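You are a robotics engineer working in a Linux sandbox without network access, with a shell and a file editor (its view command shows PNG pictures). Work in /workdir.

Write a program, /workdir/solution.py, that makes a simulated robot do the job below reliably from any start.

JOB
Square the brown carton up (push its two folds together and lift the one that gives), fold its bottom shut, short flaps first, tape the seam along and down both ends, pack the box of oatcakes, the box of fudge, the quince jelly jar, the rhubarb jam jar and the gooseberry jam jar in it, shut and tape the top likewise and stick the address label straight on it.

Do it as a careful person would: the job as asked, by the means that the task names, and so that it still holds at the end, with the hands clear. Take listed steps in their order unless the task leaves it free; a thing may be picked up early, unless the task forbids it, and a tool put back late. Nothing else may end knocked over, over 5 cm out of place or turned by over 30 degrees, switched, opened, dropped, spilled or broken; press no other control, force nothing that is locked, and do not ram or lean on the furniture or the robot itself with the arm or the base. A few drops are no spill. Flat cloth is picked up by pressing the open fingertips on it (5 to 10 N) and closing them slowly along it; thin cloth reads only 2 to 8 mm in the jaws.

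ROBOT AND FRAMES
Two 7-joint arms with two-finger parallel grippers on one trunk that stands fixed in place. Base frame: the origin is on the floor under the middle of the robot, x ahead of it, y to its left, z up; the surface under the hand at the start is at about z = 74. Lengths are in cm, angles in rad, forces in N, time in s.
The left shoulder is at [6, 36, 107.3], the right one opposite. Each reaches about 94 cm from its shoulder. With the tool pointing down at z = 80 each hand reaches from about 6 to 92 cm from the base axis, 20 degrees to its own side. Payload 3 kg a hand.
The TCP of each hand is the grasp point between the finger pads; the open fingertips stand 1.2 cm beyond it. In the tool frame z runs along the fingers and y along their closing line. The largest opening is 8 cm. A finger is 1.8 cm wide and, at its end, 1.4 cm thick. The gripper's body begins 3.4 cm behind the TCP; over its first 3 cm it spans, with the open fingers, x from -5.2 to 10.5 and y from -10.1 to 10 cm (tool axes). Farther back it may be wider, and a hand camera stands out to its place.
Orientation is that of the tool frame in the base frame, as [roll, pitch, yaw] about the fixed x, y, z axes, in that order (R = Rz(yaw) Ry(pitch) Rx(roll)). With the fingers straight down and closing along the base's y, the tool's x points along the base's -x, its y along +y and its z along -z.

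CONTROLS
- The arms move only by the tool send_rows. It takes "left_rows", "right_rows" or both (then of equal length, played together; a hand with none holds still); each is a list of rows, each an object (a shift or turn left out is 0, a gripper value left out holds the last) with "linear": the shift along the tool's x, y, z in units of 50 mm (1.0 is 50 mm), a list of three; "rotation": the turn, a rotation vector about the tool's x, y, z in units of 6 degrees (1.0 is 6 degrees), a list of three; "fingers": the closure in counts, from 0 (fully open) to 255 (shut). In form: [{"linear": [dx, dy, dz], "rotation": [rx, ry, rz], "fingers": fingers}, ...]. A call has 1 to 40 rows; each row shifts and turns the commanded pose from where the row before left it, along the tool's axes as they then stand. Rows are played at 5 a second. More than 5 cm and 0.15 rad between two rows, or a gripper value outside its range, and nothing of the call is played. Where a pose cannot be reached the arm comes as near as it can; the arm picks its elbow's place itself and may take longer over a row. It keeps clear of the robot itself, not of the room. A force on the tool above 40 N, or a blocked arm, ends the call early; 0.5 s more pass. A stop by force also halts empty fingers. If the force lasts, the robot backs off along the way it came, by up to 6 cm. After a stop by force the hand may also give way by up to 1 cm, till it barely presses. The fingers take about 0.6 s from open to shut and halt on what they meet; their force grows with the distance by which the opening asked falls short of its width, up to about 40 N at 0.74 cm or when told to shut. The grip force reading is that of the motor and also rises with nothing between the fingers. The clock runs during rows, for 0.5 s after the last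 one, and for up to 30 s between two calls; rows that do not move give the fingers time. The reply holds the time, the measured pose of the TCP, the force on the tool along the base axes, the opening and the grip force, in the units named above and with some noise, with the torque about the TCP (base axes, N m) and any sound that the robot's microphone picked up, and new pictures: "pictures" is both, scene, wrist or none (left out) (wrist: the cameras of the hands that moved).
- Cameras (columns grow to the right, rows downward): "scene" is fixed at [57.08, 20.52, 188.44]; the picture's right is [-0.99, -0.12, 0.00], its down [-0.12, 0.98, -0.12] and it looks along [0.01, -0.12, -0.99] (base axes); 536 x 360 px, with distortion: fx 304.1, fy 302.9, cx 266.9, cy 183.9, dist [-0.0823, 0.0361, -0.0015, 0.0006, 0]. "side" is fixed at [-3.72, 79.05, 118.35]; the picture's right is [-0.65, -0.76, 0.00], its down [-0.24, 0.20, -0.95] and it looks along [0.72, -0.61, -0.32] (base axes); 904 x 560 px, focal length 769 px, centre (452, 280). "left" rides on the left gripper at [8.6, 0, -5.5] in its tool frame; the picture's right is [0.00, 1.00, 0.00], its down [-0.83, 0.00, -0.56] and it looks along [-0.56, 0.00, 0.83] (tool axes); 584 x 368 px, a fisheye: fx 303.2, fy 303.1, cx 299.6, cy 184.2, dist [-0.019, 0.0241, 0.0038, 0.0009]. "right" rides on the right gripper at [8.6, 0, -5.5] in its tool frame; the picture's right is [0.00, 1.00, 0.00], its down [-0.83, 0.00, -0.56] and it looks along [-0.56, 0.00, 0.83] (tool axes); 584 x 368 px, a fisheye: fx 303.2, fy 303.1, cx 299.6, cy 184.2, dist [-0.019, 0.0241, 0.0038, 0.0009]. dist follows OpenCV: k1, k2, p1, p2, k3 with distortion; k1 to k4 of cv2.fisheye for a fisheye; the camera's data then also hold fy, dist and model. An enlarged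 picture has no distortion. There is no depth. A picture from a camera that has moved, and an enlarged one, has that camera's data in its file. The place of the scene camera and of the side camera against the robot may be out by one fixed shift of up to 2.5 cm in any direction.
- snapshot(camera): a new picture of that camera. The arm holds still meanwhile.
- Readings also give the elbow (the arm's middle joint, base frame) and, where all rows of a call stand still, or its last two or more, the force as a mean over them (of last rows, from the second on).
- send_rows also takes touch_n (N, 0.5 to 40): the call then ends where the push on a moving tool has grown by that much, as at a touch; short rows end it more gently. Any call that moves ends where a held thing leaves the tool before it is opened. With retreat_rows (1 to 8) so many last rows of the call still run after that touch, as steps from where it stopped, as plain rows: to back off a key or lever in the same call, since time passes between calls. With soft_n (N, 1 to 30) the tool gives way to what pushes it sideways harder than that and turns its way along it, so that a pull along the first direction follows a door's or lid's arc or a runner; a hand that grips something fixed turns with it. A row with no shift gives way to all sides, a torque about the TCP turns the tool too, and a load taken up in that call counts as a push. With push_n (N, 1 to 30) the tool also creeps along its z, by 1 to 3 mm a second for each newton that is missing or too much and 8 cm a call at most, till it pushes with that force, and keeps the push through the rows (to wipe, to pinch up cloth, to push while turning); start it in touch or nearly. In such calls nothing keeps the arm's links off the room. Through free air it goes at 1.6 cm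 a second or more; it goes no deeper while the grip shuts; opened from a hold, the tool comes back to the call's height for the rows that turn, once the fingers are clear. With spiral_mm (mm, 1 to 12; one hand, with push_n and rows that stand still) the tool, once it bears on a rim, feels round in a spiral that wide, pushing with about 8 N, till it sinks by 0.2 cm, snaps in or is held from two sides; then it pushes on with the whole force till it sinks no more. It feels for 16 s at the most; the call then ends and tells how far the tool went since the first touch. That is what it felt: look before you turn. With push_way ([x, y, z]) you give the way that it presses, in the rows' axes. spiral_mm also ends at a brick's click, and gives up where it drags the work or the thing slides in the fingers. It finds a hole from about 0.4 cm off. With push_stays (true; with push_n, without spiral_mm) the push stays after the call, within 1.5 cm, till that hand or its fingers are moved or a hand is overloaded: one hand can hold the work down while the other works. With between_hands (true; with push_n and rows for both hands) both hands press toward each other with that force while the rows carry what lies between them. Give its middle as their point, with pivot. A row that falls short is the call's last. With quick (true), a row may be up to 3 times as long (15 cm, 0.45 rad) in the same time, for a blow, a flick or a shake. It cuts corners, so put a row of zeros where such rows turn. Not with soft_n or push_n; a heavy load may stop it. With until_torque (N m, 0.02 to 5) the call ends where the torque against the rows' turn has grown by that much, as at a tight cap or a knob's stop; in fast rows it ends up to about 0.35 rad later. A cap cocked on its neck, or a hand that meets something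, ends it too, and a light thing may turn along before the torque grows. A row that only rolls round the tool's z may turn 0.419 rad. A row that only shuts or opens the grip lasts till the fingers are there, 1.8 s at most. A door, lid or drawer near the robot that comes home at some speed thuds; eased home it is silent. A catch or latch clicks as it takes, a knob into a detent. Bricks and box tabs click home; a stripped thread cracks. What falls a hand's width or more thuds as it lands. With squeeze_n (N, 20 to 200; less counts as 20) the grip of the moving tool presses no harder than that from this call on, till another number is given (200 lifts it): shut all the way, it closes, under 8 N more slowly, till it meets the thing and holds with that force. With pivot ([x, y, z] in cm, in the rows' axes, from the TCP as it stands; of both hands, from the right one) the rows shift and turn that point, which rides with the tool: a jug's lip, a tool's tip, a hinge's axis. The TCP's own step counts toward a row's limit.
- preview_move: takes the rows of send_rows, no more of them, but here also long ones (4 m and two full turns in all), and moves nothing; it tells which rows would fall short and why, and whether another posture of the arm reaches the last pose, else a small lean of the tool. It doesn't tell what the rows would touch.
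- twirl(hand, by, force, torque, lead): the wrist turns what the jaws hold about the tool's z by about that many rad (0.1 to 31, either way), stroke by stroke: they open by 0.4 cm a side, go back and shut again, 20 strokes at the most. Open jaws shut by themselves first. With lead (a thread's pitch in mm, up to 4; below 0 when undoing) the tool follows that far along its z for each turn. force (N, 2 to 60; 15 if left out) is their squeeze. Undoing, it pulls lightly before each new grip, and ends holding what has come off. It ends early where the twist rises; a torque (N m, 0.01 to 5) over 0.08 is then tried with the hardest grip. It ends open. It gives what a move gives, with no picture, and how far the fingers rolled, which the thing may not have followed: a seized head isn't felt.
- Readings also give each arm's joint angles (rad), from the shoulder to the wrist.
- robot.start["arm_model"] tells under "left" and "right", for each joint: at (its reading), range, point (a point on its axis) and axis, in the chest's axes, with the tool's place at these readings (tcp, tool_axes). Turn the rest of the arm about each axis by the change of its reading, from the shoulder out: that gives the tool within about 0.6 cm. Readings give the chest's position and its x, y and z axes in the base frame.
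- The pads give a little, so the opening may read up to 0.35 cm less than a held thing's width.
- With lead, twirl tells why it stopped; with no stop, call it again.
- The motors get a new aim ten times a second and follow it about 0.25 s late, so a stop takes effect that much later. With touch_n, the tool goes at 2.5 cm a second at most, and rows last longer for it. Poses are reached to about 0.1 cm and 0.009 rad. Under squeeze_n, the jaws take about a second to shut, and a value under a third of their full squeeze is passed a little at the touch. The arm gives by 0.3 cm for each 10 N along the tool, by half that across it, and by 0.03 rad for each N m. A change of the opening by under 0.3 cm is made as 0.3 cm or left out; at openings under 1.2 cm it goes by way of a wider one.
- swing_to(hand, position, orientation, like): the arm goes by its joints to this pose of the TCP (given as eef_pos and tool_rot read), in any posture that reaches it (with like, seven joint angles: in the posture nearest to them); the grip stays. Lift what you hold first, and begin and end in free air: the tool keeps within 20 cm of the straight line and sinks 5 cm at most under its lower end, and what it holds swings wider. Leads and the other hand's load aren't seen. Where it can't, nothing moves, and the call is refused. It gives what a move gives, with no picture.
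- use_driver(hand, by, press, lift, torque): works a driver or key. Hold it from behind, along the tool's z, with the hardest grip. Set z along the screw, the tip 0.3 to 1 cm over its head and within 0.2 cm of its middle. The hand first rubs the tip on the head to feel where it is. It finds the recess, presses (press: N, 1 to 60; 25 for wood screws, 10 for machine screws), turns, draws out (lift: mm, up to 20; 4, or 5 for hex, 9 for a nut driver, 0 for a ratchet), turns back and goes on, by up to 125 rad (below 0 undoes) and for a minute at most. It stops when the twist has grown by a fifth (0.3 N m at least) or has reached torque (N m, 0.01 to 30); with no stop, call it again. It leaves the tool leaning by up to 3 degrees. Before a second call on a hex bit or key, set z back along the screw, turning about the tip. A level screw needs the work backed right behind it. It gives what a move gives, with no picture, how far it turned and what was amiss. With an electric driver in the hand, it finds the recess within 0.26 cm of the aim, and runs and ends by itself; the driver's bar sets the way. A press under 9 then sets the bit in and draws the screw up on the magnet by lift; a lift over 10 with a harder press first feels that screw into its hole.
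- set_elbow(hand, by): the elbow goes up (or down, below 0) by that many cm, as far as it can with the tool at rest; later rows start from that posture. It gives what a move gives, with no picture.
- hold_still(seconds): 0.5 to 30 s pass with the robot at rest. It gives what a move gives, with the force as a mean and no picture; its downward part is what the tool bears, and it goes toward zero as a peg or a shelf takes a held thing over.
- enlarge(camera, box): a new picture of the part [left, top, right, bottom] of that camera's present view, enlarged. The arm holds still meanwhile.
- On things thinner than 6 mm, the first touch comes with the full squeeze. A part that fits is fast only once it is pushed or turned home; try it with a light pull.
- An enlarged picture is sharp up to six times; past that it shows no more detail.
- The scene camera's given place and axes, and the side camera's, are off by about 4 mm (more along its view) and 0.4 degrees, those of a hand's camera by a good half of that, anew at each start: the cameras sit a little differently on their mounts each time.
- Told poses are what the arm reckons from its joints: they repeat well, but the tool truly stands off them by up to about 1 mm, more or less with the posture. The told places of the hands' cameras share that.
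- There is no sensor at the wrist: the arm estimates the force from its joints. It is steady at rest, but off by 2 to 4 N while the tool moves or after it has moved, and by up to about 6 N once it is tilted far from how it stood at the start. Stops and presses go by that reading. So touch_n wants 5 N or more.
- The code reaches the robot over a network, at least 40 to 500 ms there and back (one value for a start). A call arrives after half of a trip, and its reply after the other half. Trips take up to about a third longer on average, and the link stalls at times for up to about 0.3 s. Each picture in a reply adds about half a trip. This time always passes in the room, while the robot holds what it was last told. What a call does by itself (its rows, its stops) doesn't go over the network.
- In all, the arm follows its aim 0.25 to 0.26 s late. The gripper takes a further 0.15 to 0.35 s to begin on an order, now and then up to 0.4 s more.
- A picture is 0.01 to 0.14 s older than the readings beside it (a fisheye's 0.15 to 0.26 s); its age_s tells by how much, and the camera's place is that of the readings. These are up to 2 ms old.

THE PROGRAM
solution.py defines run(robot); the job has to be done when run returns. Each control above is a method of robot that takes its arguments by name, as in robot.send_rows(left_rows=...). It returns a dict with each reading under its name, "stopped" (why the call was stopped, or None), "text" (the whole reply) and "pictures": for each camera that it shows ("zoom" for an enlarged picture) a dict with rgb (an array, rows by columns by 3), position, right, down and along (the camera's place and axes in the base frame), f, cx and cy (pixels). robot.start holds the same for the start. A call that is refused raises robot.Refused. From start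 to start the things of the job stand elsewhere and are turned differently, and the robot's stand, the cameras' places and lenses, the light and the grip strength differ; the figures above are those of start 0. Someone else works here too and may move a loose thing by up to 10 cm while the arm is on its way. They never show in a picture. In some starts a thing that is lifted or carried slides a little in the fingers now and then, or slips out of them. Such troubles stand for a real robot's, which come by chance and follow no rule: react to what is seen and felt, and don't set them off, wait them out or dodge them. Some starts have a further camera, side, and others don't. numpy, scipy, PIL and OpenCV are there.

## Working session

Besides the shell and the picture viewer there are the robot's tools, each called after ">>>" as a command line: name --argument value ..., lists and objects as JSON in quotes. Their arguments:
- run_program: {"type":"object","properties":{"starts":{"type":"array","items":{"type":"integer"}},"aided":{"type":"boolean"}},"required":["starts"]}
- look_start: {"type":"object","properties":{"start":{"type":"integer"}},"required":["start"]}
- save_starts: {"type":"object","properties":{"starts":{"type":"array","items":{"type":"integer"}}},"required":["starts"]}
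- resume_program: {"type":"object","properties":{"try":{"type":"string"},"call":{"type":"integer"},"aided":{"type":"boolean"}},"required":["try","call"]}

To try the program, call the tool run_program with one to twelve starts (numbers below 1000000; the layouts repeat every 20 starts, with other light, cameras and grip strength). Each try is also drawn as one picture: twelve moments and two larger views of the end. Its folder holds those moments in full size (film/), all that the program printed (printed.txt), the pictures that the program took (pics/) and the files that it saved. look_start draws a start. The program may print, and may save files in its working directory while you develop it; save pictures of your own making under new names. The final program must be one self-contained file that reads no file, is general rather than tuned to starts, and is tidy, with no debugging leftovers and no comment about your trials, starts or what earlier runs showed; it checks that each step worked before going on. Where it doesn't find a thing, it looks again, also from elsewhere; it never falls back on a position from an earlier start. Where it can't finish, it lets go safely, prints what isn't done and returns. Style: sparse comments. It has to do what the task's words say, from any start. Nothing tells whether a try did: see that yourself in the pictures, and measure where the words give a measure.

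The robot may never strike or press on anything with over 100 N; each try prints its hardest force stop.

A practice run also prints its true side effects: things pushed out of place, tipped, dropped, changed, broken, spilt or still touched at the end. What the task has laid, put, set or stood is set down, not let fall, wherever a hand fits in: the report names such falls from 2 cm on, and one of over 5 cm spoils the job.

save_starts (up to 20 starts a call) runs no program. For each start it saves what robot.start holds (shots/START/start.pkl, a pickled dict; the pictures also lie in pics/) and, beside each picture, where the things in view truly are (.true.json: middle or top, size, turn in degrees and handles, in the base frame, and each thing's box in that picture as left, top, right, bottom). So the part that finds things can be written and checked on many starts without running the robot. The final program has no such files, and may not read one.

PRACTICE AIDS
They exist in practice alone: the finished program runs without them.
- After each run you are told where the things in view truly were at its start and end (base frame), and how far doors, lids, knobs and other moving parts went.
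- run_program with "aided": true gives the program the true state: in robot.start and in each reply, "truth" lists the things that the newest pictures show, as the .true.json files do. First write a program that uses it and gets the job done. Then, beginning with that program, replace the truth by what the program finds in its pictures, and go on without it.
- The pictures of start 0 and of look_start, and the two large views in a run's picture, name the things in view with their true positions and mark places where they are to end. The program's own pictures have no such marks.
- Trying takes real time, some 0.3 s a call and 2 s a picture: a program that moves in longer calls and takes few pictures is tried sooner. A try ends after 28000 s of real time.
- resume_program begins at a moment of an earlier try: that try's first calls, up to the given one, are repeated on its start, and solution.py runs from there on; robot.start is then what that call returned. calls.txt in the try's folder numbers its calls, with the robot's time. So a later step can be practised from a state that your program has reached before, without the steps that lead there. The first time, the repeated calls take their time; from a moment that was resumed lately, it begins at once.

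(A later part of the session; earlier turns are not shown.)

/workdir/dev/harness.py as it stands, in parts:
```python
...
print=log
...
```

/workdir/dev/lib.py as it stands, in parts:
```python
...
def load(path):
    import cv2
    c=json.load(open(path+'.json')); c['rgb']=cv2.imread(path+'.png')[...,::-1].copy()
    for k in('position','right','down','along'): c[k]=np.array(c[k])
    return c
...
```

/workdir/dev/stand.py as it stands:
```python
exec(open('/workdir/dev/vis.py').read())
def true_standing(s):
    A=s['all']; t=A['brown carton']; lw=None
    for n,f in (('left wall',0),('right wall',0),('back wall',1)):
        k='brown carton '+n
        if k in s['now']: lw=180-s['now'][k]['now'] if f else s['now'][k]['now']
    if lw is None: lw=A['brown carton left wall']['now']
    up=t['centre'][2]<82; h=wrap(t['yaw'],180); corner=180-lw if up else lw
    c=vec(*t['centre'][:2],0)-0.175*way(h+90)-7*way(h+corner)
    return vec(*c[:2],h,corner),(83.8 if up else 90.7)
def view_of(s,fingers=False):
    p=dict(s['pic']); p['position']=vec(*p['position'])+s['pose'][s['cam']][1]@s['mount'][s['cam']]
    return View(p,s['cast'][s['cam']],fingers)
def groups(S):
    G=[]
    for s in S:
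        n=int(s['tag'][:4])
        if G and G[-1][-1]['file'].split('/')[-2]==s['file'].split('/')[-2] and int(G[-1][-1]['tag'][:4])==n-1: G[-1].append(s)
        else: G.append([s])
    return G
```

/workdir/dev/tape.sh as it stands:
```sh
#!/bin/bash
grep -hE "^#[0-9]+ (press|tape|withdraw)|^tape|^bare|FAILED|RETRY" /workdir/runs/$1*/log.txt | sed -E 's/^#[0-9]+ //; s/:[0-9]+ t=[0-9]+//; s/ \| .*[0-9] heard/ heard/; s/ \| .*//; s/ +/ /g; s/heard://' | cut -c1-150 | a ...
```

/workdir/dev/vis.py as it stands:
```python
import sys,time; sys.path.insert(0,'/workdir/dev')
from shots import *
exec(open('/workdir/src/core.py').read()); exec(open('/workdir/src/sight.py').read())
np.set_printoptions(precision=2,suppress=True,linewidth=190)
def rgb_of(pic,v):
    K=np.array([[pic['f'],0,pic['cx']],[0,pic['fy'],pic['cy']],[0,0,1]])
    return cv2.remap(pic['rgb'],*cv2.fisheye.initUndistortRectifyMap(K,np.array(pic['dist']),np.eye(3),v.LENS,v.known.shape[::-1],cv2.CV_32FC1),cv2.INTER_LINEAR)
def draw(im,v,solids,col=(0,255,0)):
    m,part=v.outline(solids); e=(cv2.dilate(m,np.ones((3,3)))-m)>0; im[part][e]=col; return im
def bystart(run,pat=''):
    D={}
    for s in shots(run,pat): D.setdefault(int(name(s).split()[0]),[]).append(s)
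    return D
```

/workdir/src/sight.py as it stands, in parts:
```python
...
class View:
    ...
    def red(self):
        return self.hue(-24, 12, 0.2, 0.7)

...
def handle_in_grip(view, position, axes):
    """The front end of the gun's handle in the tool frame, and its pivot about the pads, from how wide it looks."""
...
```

>>> run_program --starts '[79,51,53,57,58,64,69,50]' --aided true

```text
start 79: the program ran to its end; ended at 1253 s after 738 calls; force stops 0; side effects: none; picture: runs/077_start79/film.png
truly, at the start (base frame, cm): brown carton middle [40.1, 10.4, 74.2], turned -70.0 degrees; box of oatcakes middle [43.0, 42.9, 77.4], turned 62.0 degrees; brown carton inside top [36.2, 8.9, 81.3], turned -70.0 degrees; box of fudge middle [54.1, 45.0, 77.1], turned 62.0 degrees; quince jelly jar middle [59.1, 31.6, 77.5], turned 62.0 degrees; rhubarb jam jar middle [62.4, 40.0, 77.5], turned 62.0 degrees; gooseberry jam jar middle [51.2, 35.8, 77.5], turned 62.0 degrees; address label middle [46.2, -43.5, 81.5], turned -97.0 degrees; carton leaflet middle [70.7, 1.8, 87.3], turned -86.0 degrees; brown carton back top flap middle [52.8, 0.1, 75.1], turned to 0.0 degrees (shut 90.0, open 0.0); preserves tray middle [52.8, 40.0, 74.5], turned 62.0 degrees; brown carton back wall middle [44.9, -2.7, 75.1], turned to 178.0 degrees (shut 90.0, open 0.0); brown carton front top flap middle [48.0, 13.3, 74.2], turned to 0.0 degrees (shut 90.0, open 0.0); brown carton left top flap middle [46.6, 16.0, 74.8], turned to 0.0 degrees (shut 90.0, open 0.0); brown carton left wall middle [39.1, 13.2, 74.8], turned to 2.0 degrees (shut 90.0, open 0.0); brown carton back bottom flap middle [37.1, -5.6, 75.1], turned to 0.0 degrees (shut 90.0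, open 0.0)
truly, at the end (base frame, cm): brown carton middle [50.6, 14.4, 85.9], turned -177.0 degrees; box of oatcakes middle [43.0, 42.9, 77.4], turned 62.0 degrees; brown carton inside top [51.0, 7.2, 90.1], turned -177.0 degrees; box of fudge middle [54.1, 45.0, 77.1], turned 62.0 degrees; quince jelly jar middle [59.1, 31.6, 77.5], turned 62.0 degrees; rhubarb jam jar middle [62.4, 40.0, 77.5], turned 62.0 degrees; gooseberry jam jar middle [51.2, 35.8, 77.5], turned 62.0 degrees; address label middle [46.2, -43.5, 81.5], turned -97.0 degrees; brown carton left bottom flap middle [57.3, 7.7, 90.3], turned to 90.0 degrees (shut 90.0, open 0.0); brown carton right bottom flap middle [44.1, 6.7, 90.3], turned to 90.0 degrees (shut 90.0, open 0.0); brown carton back bottom flap middle [50.6, 3.5, 90.7], turned to 90.2 degrees (shut 90.0, open 0.0); brown carton front bottom flap middle [50.8, 10.8, 90.7], turned to 90.3 degrees (shut 90.0, open 0.0); brown carton left wall middle [60.8, 7.7, 85.9], turned to 87.4 degrees (shut 90.0, open 0.0); brown carton right wall middle [40.5, 6.6, 85.9], turned to 87.4 degrees (shut 90.0, open 0.0); brown carton back wall middle [50.8, 0.0, 85.9], turned to 92.6 degrees (shut 90.0, open 0.0); carton leaflet middle [71.1, 1.7, 87.3], turned -87.0 degrees
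truly, parts that move: brown carton back top flap turns from 90 (shut) to 0 (open) degrees: 0 at the start, -0.2 to 5.3 on the way, 0.6 at the end; brown carton back wall turns from 90 (shut) to 0 (open) degrees: 178 at the start, 45.1 to 178 on the way, 92.6 at the end; brown carton front top flap turns from 90 (shut) to 0 (open) degrees: 0 at the start, -0.2 to 1.7 on the way, 0.6 at the end; brown carton left top flap turns from 90 (shut) to 0 (open) degrees: 0 at the start, 0 to 2.7 on the way, 2.1 at the end; brown carton left wall turns from 90 (shut) to 0 (open) degrees: 2 at the start, 2 to 134.9 on the way, 87.4 at the end; brown carton back bottom flap turns from 90 (shut) to 0 (open) degrees: 0 at the start, -1.7 to 90.3 on the way, 90.2 at the end; brown carton left bottom flap turns from 90 (shut) to 0 (open) degrees: 0 at the start, 0 to 101.7 on the way, 90 at the end; brown carton front bottom flap turns from 90 (shut) to 0 (open) degrees: 0 at the start, -0.9 to 90.3 on the way, 90.3 at the end

start 51: the program ran to its end; ended at 1373 s after 765 calls; force stops 0; side effects: none; picture: runs/077_start51/film.png
truly, at the start (base frame, cm): brown carton middle [52.3, 15.9, 74.2], turned -98.0 degrees; box of oatcakes middle [47.3, 53.1, 77.4], turned 13.0 degrees; brown carton inside top [48.2, 16.5, 81.3], turned -98.0 degrees; box of fudge middle [56.1, 46.1, 77.1], turned 13.0 degrees; quince jelly jar middle [49.4, 33.5, 77.5], turned 13.0 degrees; rhubarb jam jar middle [57.9, 36.6, 77.5], turned 13.0 degrees; gooseberry jam jar middle [47.3, 42.3, 77.5], turned 13.0 degrees; address label middle [53.1, -35.6, 81.5], turned -75.0 degrees; carton leaflet middle [78.1, 10.3, 87.3], turned -95.0 degrees; brown carton back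 top flap middle [58.6, 0.9, 75.1], turned to 0.0 degrees (shut 90.0, open 0.0); brown carton back wall middle [50.3, 2.1, 75.1], turned to 178.0 degrees (shut 90.0, open 0.0); brown carton front top flap middle [60.6, 14.7, 74.2], turned to 0.0 degrees (shut 90.0, open 0.0); brown carton left top flap middle [60.7, 17.8, 74.8], turned to 0.0 degrees (shut 90.0, open 0.0); red tape gun middle [53.2, -19.6, 76.9], turned 0.0 degrees; preserves tray middle [51.5, 43.8, 74.5], turned 13.0 degrees; brown carton left wall middle [52.8, 18.9, 74.8], turned to 2.0 degrees (shut 90.0, open 0.0)
truly, at the end (base frame, cm): brown carton middle [48.2, 14.7, 79.0], turned 7.0 degrees; box of oatcakes middle [45.6, 2.5, 77.7], turned 3.0 degrees; brown carton inside top [49.1, 7.6, 74.8], turned 7.0 degrees; box of fudge middle [54.9, 3.7, 77.5], turned 104.0 degrees; quince jelly jar middle [54.5, 10.0, 77.8], turned 19.0 degrees; rhubarb jam jar middle [48.9, 9.4, 77.4], turned 16.0 degrees; gooseberry jam jar middle [43.5, 8.7, 77.8], turned -20.0 degrees; address label middle [53.1, -35.6, 81.5], turned -75.0 degrees; label feeder middle [55.6, -34.9, 77.7], turned -75.0 degrees; red tape gun middle [55.6, -22.7, 76.9], turned 11.0 degrees; brown carton back top flap middle [50.4, 2.6, 86.7], turned to 34.9 degrees (shut 90.0, open 0.0); brown carton front top flap middle [48.4, 12.7, 86.7], turned to 34.7 degrees (shut 90.0, open 0.0); preserves tray middle [51.5, 43.8, 74.5], turned 13.0 degrees; brown carton back wall middle [50.6, 0.6, 79.0], turned to 92.8 degrees (shut 90.0, open 0.0); brown carton left top flap middle [42.8, 7.0, 83.5], turned to 88.2 degrees (shut 90.0, open 0.0); brown carton left wall middle [39.3, 6.3, 79.0], turned to 87.2 degrees (shut 90.0,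 open 0.0)
truly, parts that move: brown carton back top flap turns from 90 (shut) to 0 (open) degrees: 0 at the start, -136.8 to 90.3 on the way, 34.9 at the end; brown carton back wall turns from 90 (shut) to 0 (open) degrees: 178 at the start, 45 to 178 on the way, 92.8 at the end; brown carton front top flap turns from 90 (shut) to 0 (open) degrees: 0 at the start, -137.3 to 90.3 on the way, 34.7 at the end; brown carton left top flap turns from 90 (shut) to 0 (open) degrees: 0 at the start, 0 to 103.9 on the way, 88.2 at the end; brown carton left wall turns from 90 (shut) to 0 (open) degrees: 2 at the start, 2 to 135 on the way, 87.2 at the end; brown carton back bottom flap turns from 90 (shut) to 0 (open) degrees: 0 at the start, -1.9 to 90.3 on the way, 90 at the end; brown carton left bottom flap turns from 90 (shut) to 0 (open) degrees: 0 at the start, 0 to 101.7 on the way, 89.7 at the end; brown carton front bottom flap turns from 90 (shut) to 0 (open) degrees: 0 at the start, -0.8 to 90.3 on the way, 90 at the end

start 53: the program ran to its end; ended at 876 s after 463 calls; force stops 0; side effects: none; picture: runs/077_start53/film.png
truly, at the start (base frame, cm): brown carton middle [56.1, 9.7, 74.2], turned -65.0 degrees; box of oatcakes middle [64.7, 34.8, 77.4], turned 93.0 degrees; brown carton inside top [52.3, 7.9, 81.3], turned -65.0 degrees; box of fudge middle [73.1, 42.3, 77.1], turned 93.0 degrees; quince jelly jar middle [84.3, 33.5, 77.5], turned 93.0 degrees; rhubarb jam jar middle [82.8, 42.4, 77.5], turned 93.0 degrees; gooseberry jam jar middle [75.3, 33.0, 77.5], turned 93.0 degrees; address label middle [58.2, -44.8, 81.5], turned -106.0 degrees; brown carton back wall middle [62.1, -2.9, 75.1], turned to 178.0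 degrees (shut 90.0, open 0.0); brown carton back top flap middle [69.7, 0.6, 75.1], turned to 0.0 degrees (shut 90.0, open 0.0); brown carton back bottom flap middle [54.5, -6.5, 75.1], turned to 0.0 degrees (shut 90.0, open 0.0); carton leaflet middle [89.2, 3.1, 87.3], turned -101.0 degrees; brown carton front top flap middle [63.7, 13.3, 74.2], turned to 0.0 degrees (shut 90.0, open 0.0); brown carton left wall middle [54.8, 12.4, 74.8], turned to 2.0 degrees (shut 90.0, open 0.0); brown carton left top flap middle [62.1, 15.9, 74.8], turned to 0.0 degrees (shut 90.0, open 0.0); brown carton front bottom flap middle [48.5, 6.1, 74.2], turned to 0.0 degrees (shut 90.0, open 0.0)
truly, at the end (base frame, cm): brown carton middle [56.6, 11.9, 79.0], turned -7.0 degrees; box of oatcakes middle [50.9, 0.6, 77.7], turned -10.0 degrees; brown carton inside top [55.7, 4.7, 74.8], turned -7.0 degrees; box of fudge middle [60.9, -0.4, 77.5], turned 92.0 degrees; quince jelly jar middle [62.1, 5.6, 77.8], turned 110.0 degrees; rhubarb jam jar middle [56.0, 6.3, 77.4], turned -123.0 degrees; gooseberry jam jar middle [50.8, 6.8, 77.8], turned -73.0 degrees; address label middle [55.5, 1.6, 84.0], turned -98.0 degrees; brown carton front top flap middle [56.2, 8.3, 83.8], turned to 90.3 degrees (shut 90.0, open 0.0); brown carton back top flap middle [55.9, 1.1, 83.8], turned to 90.3 degrees (shut 90.0, open 0.0); brown carton left top flap middle [49.5, 5.7, 83.4], turned to 89.9 degrees (shut 90.0, open 0.0); brown carton right top flap middle [62.6, 3.7, 83.4], turned to 89.9 degrees (shut 90.0, open 0.0); brown carton back wall middle [55.5, -2.5, 79.0], turned to 92.8 degrees (shut 90.0, open 0.0); brown carton left wall middle [45.9, 5.9, 79.0], turned to 87.2 degrees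 (shut 90.0, open 0.0); brown carton right wall middle [66.1, 3.4, 79.0], turned to 87.2 degrees (shut 90.0, open 0.0); brown carton front bottom flap middle [56.2, 8.3, 74.2], turned to 90.0 degrees (shut 90.0, open 0.0)
truly, parts that move: brown carton back wall turns from 90 (shut) to 0 (open) degrees: 178 at the start, 45 to 178 on the way, 92.8 at the end; brown carton back top flap turns from 90 (shut) to 0 (open) degrees: 0 at the start, -132.8 to 90.3 on the way, 90.3 at the end; brown carton back bottom flap turns from 90 (shut) to 0 (open) degrees: 0 at the start, -1.9 to 90.4 on the way, 90 at the end; brown carton front top flap turns from 90 (shut) to 0 (open) degrees: 0 at the start, -136.4 to 90.3 on the way, 90.3 at the end; brown carton left wall turns from 90 (shut) to 0 (open) degrees: 2 at the start, 2 to 135 on the way, 87.2 at the end; brown carton left top flap turns from 90 (shut) to 0 (open) degrees: 0 at the start, 0 to 102.7 on the way, 89.9 at the end; brown carton front bottom flap turns from 90 (shut) to 0 (open) degrees: 0 at the start, -1.5 to 90.3 on the way, 90 at the end; brown carton right bottom flap turns from 90 (shut) to 0 (open) degrees: -0 at the start, -0.1 to 102.8 on the way, 89.7 at the end

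start 57: the program ran to its end; ended at 839 s after 429 calls; force stops 0; side effects: none; picture: runs/077_start57/film.png
truly, at the start (base frame, cm): brown carton middle [53.5, 10.9, 74.2], turned -100.0 degrees; box of oatcakes middle [63.8, 38.3, 77.4], turned -86.0 degrees; brown carton inside top [49.3, 11.6, 81.3], turned -100.0 degrees; box of fudge middle [55.6, 30.6, 77.1], turned -86.0 degrees; quince jelly jar middle [44.2, 39.2, 77.5], turned -86.0 degrees; rhubarb jam jar middle [45.9, 30.3, 77.5], turned -86.0 degrees; gooseberry jam jar middle [53.1, 39.9, 77.5], turned -85.0 degrees; address label middle [52.2, -46.8, 81.5], turned -77.0 degrees; preserves tray middle [54.0, 35.5, 74.5], turned -86.0 degrees; brown carton back bottom flap middle [42.9, -1.5, 75.1], turned to 0.0 degrees (shut 90.0, open 0.0); brown carton right bottom flap middle [42.7, -4.5, 74.4], turned to -0.0 degrees (shut 90.0, open 0.0); brown carton left bottom flap middle [46.1, 15.2, 74.8], turned to 0.0 degrees (shut 90.0, open 0.0); brown carton back wall middle [51.1, -2.9, 75.1], turned to 178.0 degrees (shut 90.0, open 0.0); brown carton right wall middle [50.6, -5.9, 74.4], turned to 2.0 degrees (shut 90.0, open 0.0); brown carton front bottom flap middle [45.2, 12.3, 74.2], turned to 0.0 degrees (shut 90.0, open 0.0); brown carton left wall middle [54.0, 13.9, 74.8], turned to 2.0 degrees (shut 90.0, open 0.0)
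truly, at the end (base frame, cm): brown carton middle [53.4, 11.0, 79.0], turned -1.0 degrees; box of oatcakes middle [49.1, -0.9, 77.7], turned 177.0 degrees; brown carton inside top [53.3, 3.8, 74.8], turned -1.0 degrees; box of fudge middle [58.7, -0.7, 77.5], turned -83.0 degrees; quince jelly jar middle [59.7, 5.8, 77.8], turned -84.0 degrees; rhubarb jam jar middle [53.8, 5.6, 77.4], turned -86.0 degrees; gooseberry jam jar middle [48.0, 5.9, 77.8], turned -126.0 degrees; address label middle [53.6, 1.0, 84.0], turned -91.0 degrees; brown carton back top flap middle [53.9, 0.2, 83.8], turned to 90.3 degrees (shut 90.0, open 0.0); brown carton front top flap middle [53.4, 7.4, 83.8], turned to 90.3 degrees (shut 90.0, open 0.0); brown carton right top flap middle [60.3, 3.6, 83.4], turned to 89.9 degrees (shut 90.0, open 0.0); brown carton left top flap middle [47.0, 4.1, 83.4], turned to 89.9 degrees (shut 90.0, open 0.0); brown carton back wall middle [53.9, -3.3, 79.0], turned to 92.8 degrees (shut 90.0, open 0.0); brown carton right wall middle [63.8, 3.7, 79.0], turned to 87.2 degrees (shut 90.0, open 0.0); brown carton left wall middle [43.5, 4.0, 79.0], turned to 87.2 degrees (shut 90.0, open 0.0); brown carton back bottom flap middle [53.9, 0.2, 74.2], turned to 90.0 degrees (shut 90.0, open 0.0)
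truly, parts that move: brown carton back bottom flap turns from 90 (shut) to 0 (open) degrees: 0 at the start, -1.9 to 90.3 on the way, 90 at the end; brown carton right bottom flap turns from 90 (shut) to 0 (open) degrees: -0 at the start, -0 to 104.9 on the way, 89.7 at the end; brown carton left bottom flap turns from 90 (shut) to 0 (open) degrees: 0 at the start, 0 to 101.5 on the way, 89.7 at the end; brown carton back wall turns from 90 (shut) to 0 (open) degrees: 178 at the start, 45 to 178 on the way, 92.8 at the end; brown carton right wall turns from 90 (shut) to 0 (open) degrees: 2 at the start, 2 to 135 on the way, 87.2 at the end; brown carton front bottom flap turns from 90 (shut) to 0 (open) degrees: 0 at the start, -1 to 90.3 on the way, 90 at the end; brown carton left wall turns from 90 (shut) to 0 (open) degrees: 2 at the start, 2 to 135 on the way, 87.2 at the end; brown carton left top flap turns from 90 (shut) to 0 (open) degrees: 0 at the start, 0 to 102.1 on the way, 89.9 at the end

start 58: the program ran to its end; ended at 1179 s after 519 calls; force stops 0; side effects: none; picture: runs/077_start58/film.png
truly, at the start (base frame, cm): brown carton middle [64.6, -1.6, 74.2], turned -81.0 degrees; box of oatcakes middle [70.1, 37.8, 77.4], turned -35.0 degrees; brown carton inside top [60.4, -2.3, 81.3], turned -81.0 degrees; box of fudge middle [70.9, 26.6, 77.1], turned -35.0 degrees; quince jelly jar middle [57.0, 23.2, 77.5], turned -35.0 degrees; rhubarb jam jar middle [64.9, 18.9, 77.5], turned -35.0 degrees; gooseberry jam jar middle [62.1, 30.6, 77.5], turned -35.0 degrees; address label middle [63.0, -56.2, 81.5], turned -74.0 degrees; brown carton back bottom flap middle [58.6, -16.8, 75.1], turned to 0.0 degrees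 (shut 90.0, open 0.0); brown carton right bottom flap middle [59.5, -19.7, 74.4], turned to -0.0 degrees (shut 90.0, open 0.0); preserves tray middle [66.1, 28.5, 74.5], turned -35.0 degrees; brown carton front bottom flap middle [56.3, -3.0, 74.2], turned to 0.0 degrees (shut 90.0, open 0.0); brown carton back wall middle [66.9, -15.4, 75.1], turned to 178.0 degrees (shut 90.0, open 0.0); brown carton left bottom flap middle [56.2, 0.0, 74.8], turned to 0.0 degrees (shut 90.0, open 0.0); brown carton left wall middle [64.1, 1.3, 74.8], turned to 2.0 degrees (shut 90.0, open 0.0); brown carton back top flap middle [75.1, -14.1, 75.1], turned to 0.0 degrees (shut 90.0, open 0.0)
truly, at the end (base frame, cm): brown carton middle [59.4, 0.2, 79.0], turned 0.0 degrees; box of oatcakes middle [55.5, -11.7, 77.7], turned 177.0 degrees; brown carton inside top [59.5, -7.0, 74.8], turned 0.0 degrees; box of fudge middle [65.4, -11.6, 77.5], turned -83.0 degrees; quince jelly jar middle [65.8, -5.1, 77.8], turned -36.0 degrees; rhubarb jam jar middle [60.0, -4.9, 77.4], turned -35.0 degrees; gooseberry jam jar middle [54.1, -5.1, 77.8], turned -74.0 degrees; address label middle [59.7, -9.9, 84.0], turned -91.0 degrees; brown carton back top flap middle [60.1, -10.6, 83.8], turned to 90.3 degrees (shut 90.0, open 0.0); brown carton front top flap middle [59.4, -3.4, 83.8], turned to 90.3 degrees (shut 90.0, open 0.0); brown carton right top flap middle [66.4, -7.1, 83.4], turned to 89.9 degrees (shut 90.0, open 0.0); brown carton left top flap middle [53.2, -6.9, 83.4], turned to 89.9 degrees (shut 90.0, open 0.0); brown carton back wall middle [60.1, -14.2, 79.0], turned to 92.8 degrees (shut 90.0, open 0.0); brown carton left wall middle [49.6, -7.0, 79.0], turned to 87.2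 degrees (shut 90.0, open 0.0); brown carton right wall middle [70.0, -7.0, 79.0], turned to 87.2 degrees (shut 90.0, open 0.0); brown carton back bottom flap middle [60.1, -10.6, 74.2], turned to 90.0 degrees (shut 90.0, open 0.0)
truly, parts that move: brown carton back bottom flap turns from 90 (shut) to 0 (open) degrees: 0 at the start, -1.9 to 90.3 on the way, 90 at the end; brown carton right bottom flap turns from 90 (shut) to 0 (open) degrees: -0 at the start, -0.1 to 103.3 on the way, 89.7 at the end; brown carton front bottom flap turns from 90 (shut) to 0 (open) degrees: 0 at the start, -0.7 to 90.3 on the way, 90 at the end; brown carton back wall turns from 90 (shut) to 0 (open) degrees: 178 at the start, 45 to 178 on the way, 92.8 at the end; brown carton left bottom flap turns from 90 (shut) to 0 (open) degrees: 0 at the start, 0 to 101.5 on the way, 89.7 at the end; brown carton left wall turns from 90 (shut) to 0 (open) degrees: 2 at the start, 2 to 135 on the way, 87.2 at the end; brown carton back top flap turns from 90 (shut) to 0 (open) degrees: 0 at the start, -135.1 to 90.3 on the way, 90.3 at the end; brown carton left top flap turns from 90 (shut) to 0 (open) degrees: 0 at the start, 0 to 103.8 on the way, 89.9 at the end

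start 64: the program ran to its end; ended at 798 s after 435 calls; force stops 0; side effects: none; picture: runs/077_start64/film.png
truly, at the start (base frame, cm): brown carton middle [64.7, 17.0, 74.2], turned -107.0 degrees; box of oatcakes middle [87.2, 42.6, 77.4], turned -138.0 degrees; brown carton inside top [60.6, 18.2, 81.3], turned -107.0 degrees; box of fudge middle [76.1, 44.3, 77.1], turned -138.0 degrees; quince jelly jar middle [75.9, 58.6, 77.5], turned -138.0 degrees; rhubarb jam jar middle [69.9, 51.8, 77.5], turned -138.0 degrees; gooseberry jam jar middle [82.0, 52.0, 77.5], turned -138.0 degrees; address label middle [66.6, -35.5, 81.5], turned -91.0 degrees; brown carton back top flap middle [68.6, 1.2, 75.1], turned to 0.0 degrees (shut 90.0, open 0.0); brown carton back wall middle [60.6, 3.6, 75.1], turned to 178.0 degrees (shut 90.0, open 0.0); red tape gun middle [67.2, -21.0, 76.9], turned 2.0 degrees; brown carton right bottom flap middle [52.1, 3.1, 74.4], turned to -0.0 degrees (shut 90.0, open 0.0); brown carton back bottom flap middle [52.6, 6.0, 75.1], turned to 0.0 degrees (shut 90.0, open 0.0); brown carton front top flap middle [72.7, 14.5, 74.2], turned to 0.0 degrees (shut 90.0, open 0.0); brown carton left top flap middle [73.2, 17.5, 74.8], turned to 0.0 degrees (shut 90.0, open 0.0); brown carton left wall middle [65.5, 19.9, 74.8], turned to 2.0 degrees (shut 90.0, open 0.0)
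truly, at the end (base frame, cm): brown carton middle [58.2, 20.4, 79.0], turned -2.0 degrees; box of oatcakes middle [53.9, 8.8, 77.7], turned 175.0 degrees; brown carton inside top [57.9, 13.3, 74.8], turned -2.0 degrees; box of fudge middle [63.5, 8.4, 77.5], turned -86.0 degrees; quince jelly jar middle [64.4, 14.7, 77.8], turned -120.0 degrees; rhubarb jam jar middle [58.4, 14.9, 77.4], turned -138.0 degrees; gooseberry jam jar middle [53.2, 15.1, 77.8], turned 60.0 degrees; address label middle [57.5, 10.4, 84.0], turned -92.0 degrees; brown carton back top flap middle [58.5, 9.6, 83.8], turned to 90.3 degrees (shut 90.0, open 0.0); brown carton front top flap middle [58.1, 16.9, 83.8], turned to 90.3 degrees (shut 90.0, open 0.0); brown carton right top flap middle [64.9, 12.9, 83.4], turned to 90.0 degrees (shut 90.0, open 0.0); brown carton left top flap middle [51.7, 13.6, 83.4], turned to 89.9 degrees (shut 90.0, open 0.0); brown carton back wall middle [58.3, 6.1, 79.0], turned to 92.8 degrees (shut 90.0, open 0.0); brown carton right wall middle [68.4, 12.9, 79.0], turned to 87.2 degrees (shut 90.0, open 0.0); brown carton left wall middle [48.1, 13.6, 79.0], turned to 87.2 degrees (shut 90.0, open 0.0); brown carton back bottom flap middle [58.5, 9.6, 74.2], turned to 90.0 degrees (shut 90.0, open 0.0)
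truly, parts that move: brown carton back top flap turns from 90 (shut) to 0 (open) degrees: 0 at the start, -135.4 to 90.3 on the way, 90.3 at the end; brown carton back wall turns from 90 (shut) to 0 (open) degrees: 178 at the start, 45 to 178 on the way, 92.8 at the end; brown carton right bottom flap turns from 90 (shut) to 0 (open) degrees: -0 at the start, -0 to 103.8 on the way, 89.7 at the end; brown carton back bottom flap turns from 90 (shut) to 0 (open) degrees: 0 at the start, -2 to 90.3 on the way, 90 at the end; brown carton front top flap turns from 90 (shut) to 0 (open) degrees: 0 at the start, -134.5 to 90.3 on the way, 90.3 at the end; brown carton left top flap turns from 90 (shut) to 0 (open) degrees: 0 at the start, 0 to 102.7 on the way, 89.9 at the end; brown carton left wall turns from 90 (shut) to 0 (open) degrees: 2 at the start, 2 to 135 on the way, 87.2 at the end; brown carton left bottom flap turns from 90 (shut) to 0 (open) degrees: 0 at the start, 0 to 102.3 on the way, 89.7 at the end

start 69: the program ran to its end; ended at 888 s after 445 calls; force stops 0; side effects: parcel back top is still touched; parcel front top is still touched; picture: runs/077_start69/film.png
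truly, at the start (base frame, cm): brown carton middle [47.7, 1.3, 74.2], turned -87.0 degrees; box of oatcakes middle [47.5, 26.8, 77.4], turned 95.0 degrees; brown carton inside top [43.5, 1.1, 81.3], turned -87.0 degrees; box of fudge middle [55.7, 34.6, 77.1], turned 95.0 degrees; quince jelly jar middle [67.2, 26.1, 77.5], turned 95.0 degrees; rhubarb jam jar middle [65.4, 34.9, 77.5], turned 95.0 degrees; gooseberry jam jar middle [58.2, 25.3, 77.5], turned 95.0 degrees; address label middle [52.8, -50.6, 81.5], turned -92.0 degrees; brown carton back wall middle [48.5, -12.6, 75.1], turned to 178.0 degrees (shut 90.0, open 0.0); brown carton back top flap middle [56.8, -12.1, 75.1], turned to 0.0 degrees (shut 90.0, open 0.0); brown carton right wall middle [48.6, -15.6, 74.4], turned to 2.0 degrees (shut 90.0, open 0.0); brown carton right top flap middle [56.6, -15.2, 74.4], turned to -0.0 degrees (shut 90.0, open 0.0); brown carton back bottom flap middle [40.1, -13.1, 75.1], turned to 0.0 degrees (shut 90.0, open 0.0); preserves tray middle [57.3, 29.7, 74.5], turned 95.0 degrees; brown carton right bottom flap middle [40.6, -16.1, 74.4], turned to -0.0 degrees (shut 90.0, open 0.0); brown carton front top flap middle [56.0, 1.8, 74.2], turned to 0.0 degrees (shut 90.0, open 0.0)
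truly, at the end (base frame, cm): brown carton middle [52.4, 7.1, 79.0], turned 4.0 degrees; box of oatcakes middle [49.3, -5.1, 77.7], turned 4.0 degrees; brown carton inside top [52.9, 0.0, 74.8], turned 4.0 degrees; box of fudge middle [59.4, -4.0, 77.5], turned 101.0 degrees; quince jelly jar middle [59.0, 2.4, 77.8], turned 95.0 degrees; rhubarb jam jar middle [53.1, 1.9, 77.4], turned 95.0 degrees; gooseberry jam jar middle [47.8, 1.5, 77.8], turned 59.0 degrees; address label middle [52.8, -50.6, 81.5], turned -92.0 degrees; brown carton left top flap middle [46.7, -0.3, 83.4], turned to 90.0 degrees (shut 90.0, open 0.0); brown carton front top flap middle [52.7, 3.6, 83.8], turned to 90.3 degrees (shut 90.0, open 0.0); brown carton back top flap middle [53.9, -3.6, 83.8], turned to 90.3 degrees (shut 90.0, open 0.0); brown carton left wall middle [43.1, -0.7, 79.0], turned to 87.2 degrees (shut 90.0, open 0.0); brown carton back wall middle [54.1, -7.1, 79.0], turned to 92.8 degrees (shut 90.0, open 0.0); brown carton left bottom flap middle [46.7, -0.3, 74.5], turned to 89.7 degrees (shut 90.0, open 0.0); brown carton right top flap middle [59.9, 0.3, 83.4], turned to 90.0 degrees (shut 90.0, open 0.0); brown carton front bottom flap middle [52.7, 3.6, 74.2], turned to 90.0 degrees (shut 90.0, open 0.0)
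truly, parts that move: brown carton back wall turns from 90 (shut) to 0 (open) degrees: 178 at the start, 45 to 178 on the way, 92.8 at the end; brown carton back top flap turns from 90 (shut) to 0 (open) degrees: 0 at the start, -134.1 to 90.3 on the way, 90.3 at the end; brown carton right wall turns from 90 (shut) to 0 (open) degrees: 2 at the start, 2 to 135 on the way, 87.2 at the end; brown carton right top flap turns from 90 (shut) to 0 (open) degrees: -0 at the start, -0 to 102.5 on the way, 90 at the end; brown carton back bottom flap turns from 90 (shut) to 0 (open) degrees: 0 at the start, -1.7 to 90.1 on the way, 90 at the end; brown carton right bottom flap turns from 90 (shut) to 0 (open) degrees: -0 at the start, -0.1 to 104.6 on the way, 89.7 at the end; brown carton front top flap turns from 90 (shut) to 0 (open) degrees: 0 at the start, -137.3 to 90.3 on the way, 90.3 at the end; brown carton left top flap turns from 90 (shut) to 0 (open) degrees: 0 at the start, 0 to 102 on the way, 90 at the end

start 50: the program ran to its end; ended at 822 s after 426 calls; force stops 0; side effects: none; picture: runs/077_start50/film.png
truly, at the start (base frame, cm): brown carton middle [50.5, -1.3, 74.2], turned -94.0 degrees; box of oatcakes middle [65.4, 41.2, 77.4], turned -73.0 degrees; brown carton inside top [46.3, -1.0, 81.3], turned -94.0 degrees; box of fudge middle [59.1, 31.9, 77.1], turned -73.0 degrees; quince jelly jar middle [46.0, 37.8, 77.5], turned -73.0 degrees; rhubarb jam jar middle [49.7, 29.5, 77.5], turned -73.0 degrees; gooseberry jam jar middle [54.6, 40.5, 77.5], turned -73.0 degrees; address label middle [55.2, -48.4, 81.5], turned -92.0 degrees; brown carton back top flap middle [57.8, -15.8, 75.1], turned to 0.0 degrees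 (shut 90.0, open 0.0); brown carton back wall middle [49.5, -15.2, 75.1], turned to 178.0 degrees (shut 90.0, open 0.0); brown carton front top flap middle [58.8, -1.9, 74.2], turned to 0.0 degrees (shut 90.0, open 0.0); brown carton left top flap middle [58.6, 1.1, 74.8], turned to 0.0 degrees (shut 90.0, open 0.0); brown carton left wall middle [50.7, 1.7, 74.8], turned to 2.0 degrees (shut 90.0, open 0.0); brown carton back bottom flap middle [41.1, -14.6, 75.1], turned to 0.0 degrees (shut 90.0, open 0.0); brown carton front bottom flap middle [42.1, -0.7, 74.2], turned to 0.0 degrees (shut 90.0, open 0.0); brown carton left bottom flap middle [42.7, 2.3, 74.8], turned to 0.0 degrees (shut 90.0, open 0.0)
truly, at the end (base frame, cm): brown carton middle [55.6, 11.1, 79.0], turned -3.0 degrees; box of oatcakes middle [50.8, -0.7, 77.7], turned 175.0 degrees; brown carton inside top [55.2, 4.0, 74.8], turned -3.0 degrees; box of fudge middle [60.3, -1.0, 77.5], turned -88.0 degrees; quince jelly jar middle [61.6, 5.5, 77.8], turned -73.0 degrees; rhubarb jam jar middle [55.8, 5.9, 77.4], turned -73.0 degrees; gooseberry jam jar middle [49.6, 6.3, 77.8], turned -115.0 degrees; address label middle [55.2, 1.0, 84.0], turned -93.0 degrees; brown carton back top flap middle [55.6, 0.3, 83.8], turned to 90.3 degrees (shut 90.0, open 0.0); brown carton front top flap middle [55.4, 7.6, 83.8], turned to 90.3 degrees (shut 90.0, open 0.0); brown carton right top flap middle [62.1, 3.4, 83.4], turned to 89.9 degrees (shut 90.0, open 0.0); brown carton left top flap middle [48.9, 4.5, 83.4], turned to 89.9 degrees (shut 90.0, open 0.0); brown carton back wall middle [55.4, -3.3, 79.0], turned to 92.7 degrees (shut 90.0, open 0.0); brown carton right wall middle [65.6, 3.3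, 79.0], turned to 87.3 degrees (shut 90.0, open 0.0); brown carton left wall middle [45.3, 4.5, 79.0], turned to 87.3 degrees (shut 90.0, open 0.0); brown carton back bottom flap middle [55.6, 0.3, 74.2], turned to 90.0 degrees (shut 90.0, open 0.0)
truly, parts that move: brown carton back top flap turns from 90 (shut) to 0 (open) degrees: 0 at the start, -134.9 to 90.3 on the way, 90.3 at the end; brown carton back wall turns from 90 (shut) to 0 (open) degrees: 178 at the start, 45 to 178 on the way, 92.7 at the end; brown carton front top flap turns from 90 (shut) to 0 (open) degrees: 0 at the start, -135.6 to 90.3 on the way, 90.3 at the end; brown carton left top flap turns from 90 (shut) to 0 (open) degrees: 0 at the start, 0 to 102.4 on the way, 89.9 at the end; brown carton left wall turns from 90 (shut) to 0 (open) degrees: 2 at the start, 2 to 135 on the way, 87.3 at the end; brown carton back bottom flap turns from 90 (shut) to 0 (open) degrees: 0 at the start, -1.9 to 90.3 on the way, 90 at the end; brown carton front bottom flap turns from 90 (shut) to 0 (open) degrees: 0 at the start, -1.5 to 90.3 on the way, 90 at the end; brown carton left bottom flap turns from 90 (shut) to 0 (open) degrees: 0 at the start, 0 to 101.6 on the way, 89.7 at the end
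```

```bash
cd /workdir; for k in 79 51 69 58 53; do echo "--- $k"; grep -E "^RETRY|^tape|^GUNPOSE|FAILED|=== END" runs/077_start$k/log.txt | sed -E "s/\] \[[0-9]+ .*//; s/Trouble//; s/the commanded pose.*one//; s/ TRUE.*ERR/ ERR/" | cut -c1-170 | head -14; done
```

```text
--- 79
tape False [0.17 0.17 0.16 0.19 0.18 0.04] 0.0
RETRY ('the tape does not cover the seam and both ends') [('seal', 1438)
tape False [0.2  0.17 0.17 0.18 0.17 0.04] 0.0
tape False [0.18 0.16 0.16 0.18 0.17 0.06] 0.0
RETRY ('the tape does not cover the seam and both ends') [('seal', 1438)
tape False [0.19 0.16 0.16 0.18 0.17 0.08] 0.0
RETRY ('the tape gun slid in the fingers') [('seal', 1436), ('tape', 1386)
tape False [0.18 0.17 0.14 0.18 0.17 0.03] 0.0
tape False [0.17 0.15 0.16 0.17 0.17 0.04] 0.01
RETRY ('the tape does not cover the seam and both ends') [('seal', 1438)
tape False [0.17 0.16 0.16 0.18 0.16 0.04] 0.01
tape False [0.18 0.16 0.17 0.17 0.16 0.02] 0.0
RETRY ('the tape does not cover the seam and both ends') [('seal', 1438)
tape False [0.18 0.18 0.17 0.18 0.16 0.05] -0.0
--- 51
tape False [-0.01  0.    0.    0.    0.   -0.  ] -0.0
RETRY ('the tape does not cover the seam and both ends') [('seal', 1438)
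tape False [ 0.    0.01 -0.    0.    0.    0.  ] -0.0
tape True [0.19 0.15 0.15 0.17 0.15 0.14] 0.2
tape False [] 
RETRY ('the tape does not cover the seam and both ends') [('seal', 1438)
tape False [] 
RETRY ('the tape gun slid in the fingers') [('seal', 1436), ('tape', 1386)
tape False [] 
RETRY ('the tape gun slid in the fingers') [('seal', 1436), ('tape', 1386)
tape False [] 
RETRY ('stopped in row 17 (right hand): the held thing left the tool; ') [('seal', 1435), ('take_gun', 1203)
GUNPOSE gun [ 52.1 -14.1  75.5] head 156 slope 9 roll -13 ERR end 0.8 roll 1.7
GUNPOSE gun [ 57.  -20.   74.8] head 10 slope 6 roll -1 ERR end 0.9 roll 0.8
--- 69
tape True [0.15 0.14 0.14 0.17 0.15 0.13] 0.2
RETRY ('the flaps sprang open') [('seal', 1434), ('shut', 1145), ('check_shut', 1150)
RETRY ('the flaps sprang open') [('seal', 1434), ('shut', 1145), ('check_shut', 1150)
RETRY ('the flaps sprang open') [('seal', 1434), ('shut', 1145), ('check_shut', 1150)
RETRY ('the flaps sprang open') [('seal', 1434), ('shut', 1145), ('check_shut', 1150)
RETRY ('the flaps sprang open') [('seal', 1434), ('shut', 1145), ('check_shut', 1150)
RETRY ('the flaps sprang open') [('seal', 1434), ('shut', 1145), ('check_shut', 1150)
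FAILED ('the flaps sprang open') [('whole', 1816), ('persist', 777), ('<lambda>', 1680), ('seal', 1434), ('shut', 1145), ('check_shut', 1150)]
--- 58
RETRY Astray('a hand did not get where it was sent') [('seal', 1435), ('take_gun', 1203)
GUNPOSE gun [ 71.5 -33.9  74.6] head -23 slope 4 roll 1 ERR end 0.7 roll 0.6
GUNPOSE gun [ 71.8 -37.3  74.2] head -0 slope 1 roll -2 ERR end 0.4 roll 0.2
tape True [0.15 0.14 0.14 0.17 0.15 0.15] 0.2
tape True [0.14 0.12 0.11 0.2  0.14 0.13] 0.2
=== END call 519 t=1178
--- 53
tape True [0.18 0.18 0.18 0.17 0.16 0.15] 0.19
RETRY ('stopped in row 4 (left hand): the held thing left the tool; ') [('pack', 1602), ('put_logged', 1796), ('put_in', 1563)
tape True [0.17 0.15 0.16 0.16 0.14 0.13] 0.19
=== END call 463 t=875
```

```bash
cd /workdir && awk '/^HOLD/{c++} c==1' runs/077_start79/log.txt | cut -c1-150 | sed -E 's/ t=[0-9]+//' | head -48; grep ^HOLD runs/077_start79/log.txt runs/077_start51/log.txt | cut -c14-150 | head -24
```

```text
HOLD True [-0.93  0.    0.19] pivot -0.1 true pivot -2.4 centre [-4.28  1.79  1.15] grip 39.2
#113 tape:1388 R[ 62.2   5.5 106.1] F[ 2  1 -3] w2.19
#114 press:1363 R[ 61.5   5.6 106.2] F[ 0  1 -4] w2.19
#115 press:1363 R[ 61.2   5.6 106.1] F[ 0  1 -2] w2.19
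#116 press:1363 R[ 61.    5.6 106.2] F[ 1  1 -4] w2.19
#117 press:1363 R[ 60.8   5.6 106.2] F[ 0  0 -5] w2.19
#118 press:1363 R[ 60.6   5.6 106.2] F[ 3  1 -5] w2.19
#119 press:1363 R[ 60.4   5.6 106.2] F[ 5 -1 -4] w2.19 heard: rip
#120 tape:1390 R[ 59.6   5.6 111.2] F[ 1  2 -4] w2.19 heard: rip
#121 press:1363 R[ 56.6   5.7 111.3] F[ 0  0 -3] w2.19
#122 press:1363 R[ 56.6   5.7 111. ] F[ 0  0 -3] w2.19
#123 press:1363 R[ 56.5   5.7 110.8] F[ 1 -1 -2] w2.19
#124 press:1363 R[ 54.3   5.7 111.3] F[ 2  0 -3] w2.19
#125 press:1363 R[ 54.3   5.7 111. ] F[ 1  1 -3] w2.19
#126 press:1363 R[ 54.3   5.7 110.8] F[-2  1 -2] w2.19
#127 press:1363 R[ 52.    5.8 111.2] F[ 1  1 -3] w2.19
#128 press:1363 R[ 52.    5.8 111. ] F[ 1  1 -3] w2.19
#129 press:1363 R[ 52.    5.9 110.8] F[ 1  0 -2] w2.19
#130 tape:1395 L[ 49.7  27.6 102.2] F[-2  1  2] w8.00 | [49.7, 14.5, 85.9] 178.0/90 heard: snap, rip
#131 press:1363 R[ 49.1   5.8 111.1] F[ 1  1 -3] w2.19
#132 press:1363 R[ 49.1   5.9 111. ] F[ 1  0 -3] w2.19
#133 press:1363 R[ 49.1   5.8 110.8] F[0 0 0] w2.19 heard: rip
#134 tape:1397 R[ 22.6   6.7 104.7] F[ 1  1 -3] w2.19 | [49.9, 14.5, 85.9] 178.0/90 heard: rip, rip, rip, rip
#135 tape:1397 R[19.6  6.7 99.2] F[ 2  1 -4] w2.19 j4:0.10
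#136 tape:1398 L[54.7  7.2 93.3] F[-2  2  1] w8.00
#137 tape:1399 L[54.8  7.1 92.2] F[-3  1 11] w8.00
#138 press:1363 R[20.5  6.6 99.2] F[ 0  0 -4] w2.19 j4:0.11
#139 press:1363 R[20.7  6.7 99.2] F[ 0  0 -4] w2.19 j4:0.11
#140 press:1363 R[21.   6.7 99.2] F[ 0  1 -3] w2.19 j4:0.11
#141 press:1363 R[21.2  6.7 99.2] F[ 1  1 -4] w2.19 j4:0.12
#142 press:1363
#143 press:1363 R[21.5  6.7 99.1] F[-6  2 -3] w2.19 | [50.0, 14.5, 85.9] 179.0/90 heard: rip
#144 tape:1401 R[21.6  6.7 97.5] F[-7  1 -2] w2.19 heard: rip
#145 press:1363 R[21.7  6.7 96.1] F[-8  1 -2] w2.19 heard: rip
#146 tape:1405 R[ 25.    6.6 100.3] F[-5  1 -4] w2.21
#147 tape:1405 R[ 27.8   6.6 102.5] F[-4  0 -5] w2.22 heard: rip
#148 tape:1405 R[ 29.2   6.5 103.5] F[-8  0 -1] w2.23 heard: snap
#149 tape:1408 R[ 25.9   6.6 103.6] F[ 0  1 -2] w2.19
#150 tape:1409 L[ 55.3  29.1 106.4] F[1 0 6] w8.00 | [49.9, 14.5, 85.9] 179.0/90
#151 tape:1410 R[ 29.4   6.4 113.3] F[ 1  1 -4] w2.19
#152 withdraw:1374 R[ 27.9   6.5 113.3] F[ 1  1 -4] w2.19
#153 withdraw:1374 R[ 27.8   6.4 113. ] F[ 2  1 -2] w2.19
#154 withdraw:1376 R[ 52.1  -9.3 114.4] F[ 1  1 -3] w2.19
#155 withdraw:1380 R[ 51.  -11.2  99.2] F[ 0  1 -4] w2.19
t79/log.txt:HOLD True [-0.93  0.    0.19] pivot -0.1 true pivot -2.4 centre [-4.28  1.79  1.15] grip 39.2
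t79/log.txt:HOLD True [-1.06  0.    0.33] pivot 0.6 true pivot -2.9 centre [-4.28  1.66  1.2 ] grip 39.3
t79/log.txt:HOLD True [-1.02  0.    0.2 ] pivot 0.2 true pivot -3.0 centre [-4.16  1.72  1.18] grip 38.9
t79/log.txt:HOLD True [-1.08  0.    0.21] pivot -0.3 true pivot -3.1 centre [-4.26  1.68  1.19] grip 39.1
t79/log.txt:HOLD False [-1.27  0.    0.32] pivot 1.5 true pivot -2.6 centre [-4.27  1.68  1.16] grip 38.5
t79/log.txt:HOLD True [-1.23  0.    0.32] pivot 1.4 true pivot -2.7 centre [-4.26  1.7   1.18] grip 38.6
t79/log.txt:HOLD True [-1.01  0.    0.29] pivot 0.1 true pivot -3.0 centre [-4.17  1.7   1.26] grip 38.6
t79/log.txt:HOLD True [-1.03  0.    0.27] pivot 0.4 true pivot -2.8 centre [-4.31  1.74  1.24] grip 39.1
t79/log.txt:HOLD True [-1.    0.    0.27] pivot 0.3 true pivot -2.7 centre [-4.19  1.71  1.16] grip 38.9
t79/log.txt:HOLD True [-1.05  0.    0.32] pivot -0.1 true pivot -3.0 centre [-4.23  1.72  1.22] grip 39.1
t79/log.txt:HOLD True [-1.26  0.    0.28] pivot 0.2 true pivot -2.9 centre [-4.4   1.76  1.12] grip 39.0
t79/log.txt:HOLD False [-1.26  0.    0.35] pivot -1.1 true pivot -4.7 centre [-4.5   1.72  1.01] grip 39.0
t79/log.txt:HOLD True [-1.01  0.    0.36] pivot 0.9 true pivot -2.1 centre [-4.17  1.74  1.15] grip 39.2
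t79/log.txt:HOLD True [-1.13  0.    0.33] pivot -0.7 true pivot -3.7 centre [-4.33  1.73  1.01] grip 38.7
t51/log.txt:HOLD True [-1.13  0.    0.33] pivot 0.2 true pivot -2.6 centre [-4.11  1.81  1.16] grip 23.0
t51/log.txt:HOLD False [-1.47  0.    0.28] pivot -2.1 true pivot -6.0 centre [-4.54  1.81  0.91] grip 22.5
t51/log.txt:HOLD True [-0.82  0.    0.28] pivot -0.8 true pivot -3.2 centre [-4.39  1.8   1.1 ] grip 23.1
t51/log.txt:HOLD True [-1.02  0.    0.36] pivot 0.1 true pivot -2.5 centre [-4.48  1.78  1.15] grip 23.1
t51/log.txt:HOLD True [-1.09  0.    0.39] pivot 0.8 true pivot -2.2 centre [-4.27  1.79  1.2 ] grip 23.0
t51/log.txt:HOLD True [-1.24  0.    0.25] pivot -4.5 true pivot -7.2 centre [-4.65  1.73  0.73] grip 22.9
t51/log.txt:HOLD False [-1.37  0.    0.55] pivot 1.8 true pivot -3.0 centre [-4.36  1.74  1.13] grip 23.0
t51/log.txt:HOLD False [-1.23  0.    0.48] pivot 1.1 true pivot -3.0 centre [-4.37  1.75  1.13] grip 22.9
t51/log.txt:HOLD False [-1.29  0.    0.54] pivot 2.0 true pivot -2.1 centre [-4.22  1.7   1.26] grip 23.6
t51/log.txt:HOLD True [-1.16  0.    0.46] pivot 1.5 true pivot -2.7 centre [-4.25  1.73  1.14] grip 22.7
```

```bash
cd /workdir && sed -n '/^def handle_in_grip/,/^$/p' src/sight.py; cat > /tmp/a.py <<'EOF'
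exec(open('/workdir/dev/stand.py').read())
import glob
ims=[]
for run in ('077_start79','077_start51','077_start50'):
    fs=sorted(glob.glob('/workdir/runs/%s/shot_*take_gun*'%run))[1:2]+sorted(glob.glob('/workdir/runs/%s/shot_*see_hold*'%run))[:1]
    row=[]
    for f in fs:
        s=pickle.load(open(f,'rb')); s['pic']['rgb']=cv2.imdecode(s['pic']['rgb'],1); v=view_of(s,True)
        print(f[-45:],handle_in_grip(v,*s['pose']['right']))
        row+= [s['pic']['rgb'][...,::-1][:,180:420],cv2.cvtColor(cv2.resize((v.red()*255).astype(np.uint8)[:,260:540],(240,368)),cv2.COLOR_GRAY2BGR)]
    ims.append(np.hstack(row))
cv2.imwrite('/tmp/m.png',np.vstack(ims))
EOF
python3 /tmp/a.py
```

```text
def handle_in_grip(view, position, axes):
    """The front end of the gun's handle in the tool frame, and its pivot about the pads, from how wide it looks."""
    eye, (_, down, along) = (view.eye - position) @ axes, view.axes @ axes
    focal, (column, middle) = view.LENS[0, 0], view.LENS[:2, 2].astype(int)

/077_start79/shot_026_0108_take_gun_right.pkl (array([-0.34, -0.  , -1.41]), -2.6716319671645623)
/077_start79/shot_027_0112_see_hold_right.pkl (array([-1.27,  0.  , -1.23]), -2.774671604458819)
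/077_start51/shot_026_0107_take_gun_right.pkl (array([-0.21, -0.  , -0.69]), -2.9106102621644903)
/077_start51/shot_027_0111_see_hold_right.pkl (array([-1.35, -0.  , -0.36]), -2.7009949878247252)
/077_start50/shot_024_0098_take_gun_right.pkl (array([-0.61,  0.  , -0.82]), -1.0136404611616092)
/077_start50/shot_025_0102_see_hold_right.pkl (array([-1.02,  0.  , -0.47]), -3.3489085917011128)
```

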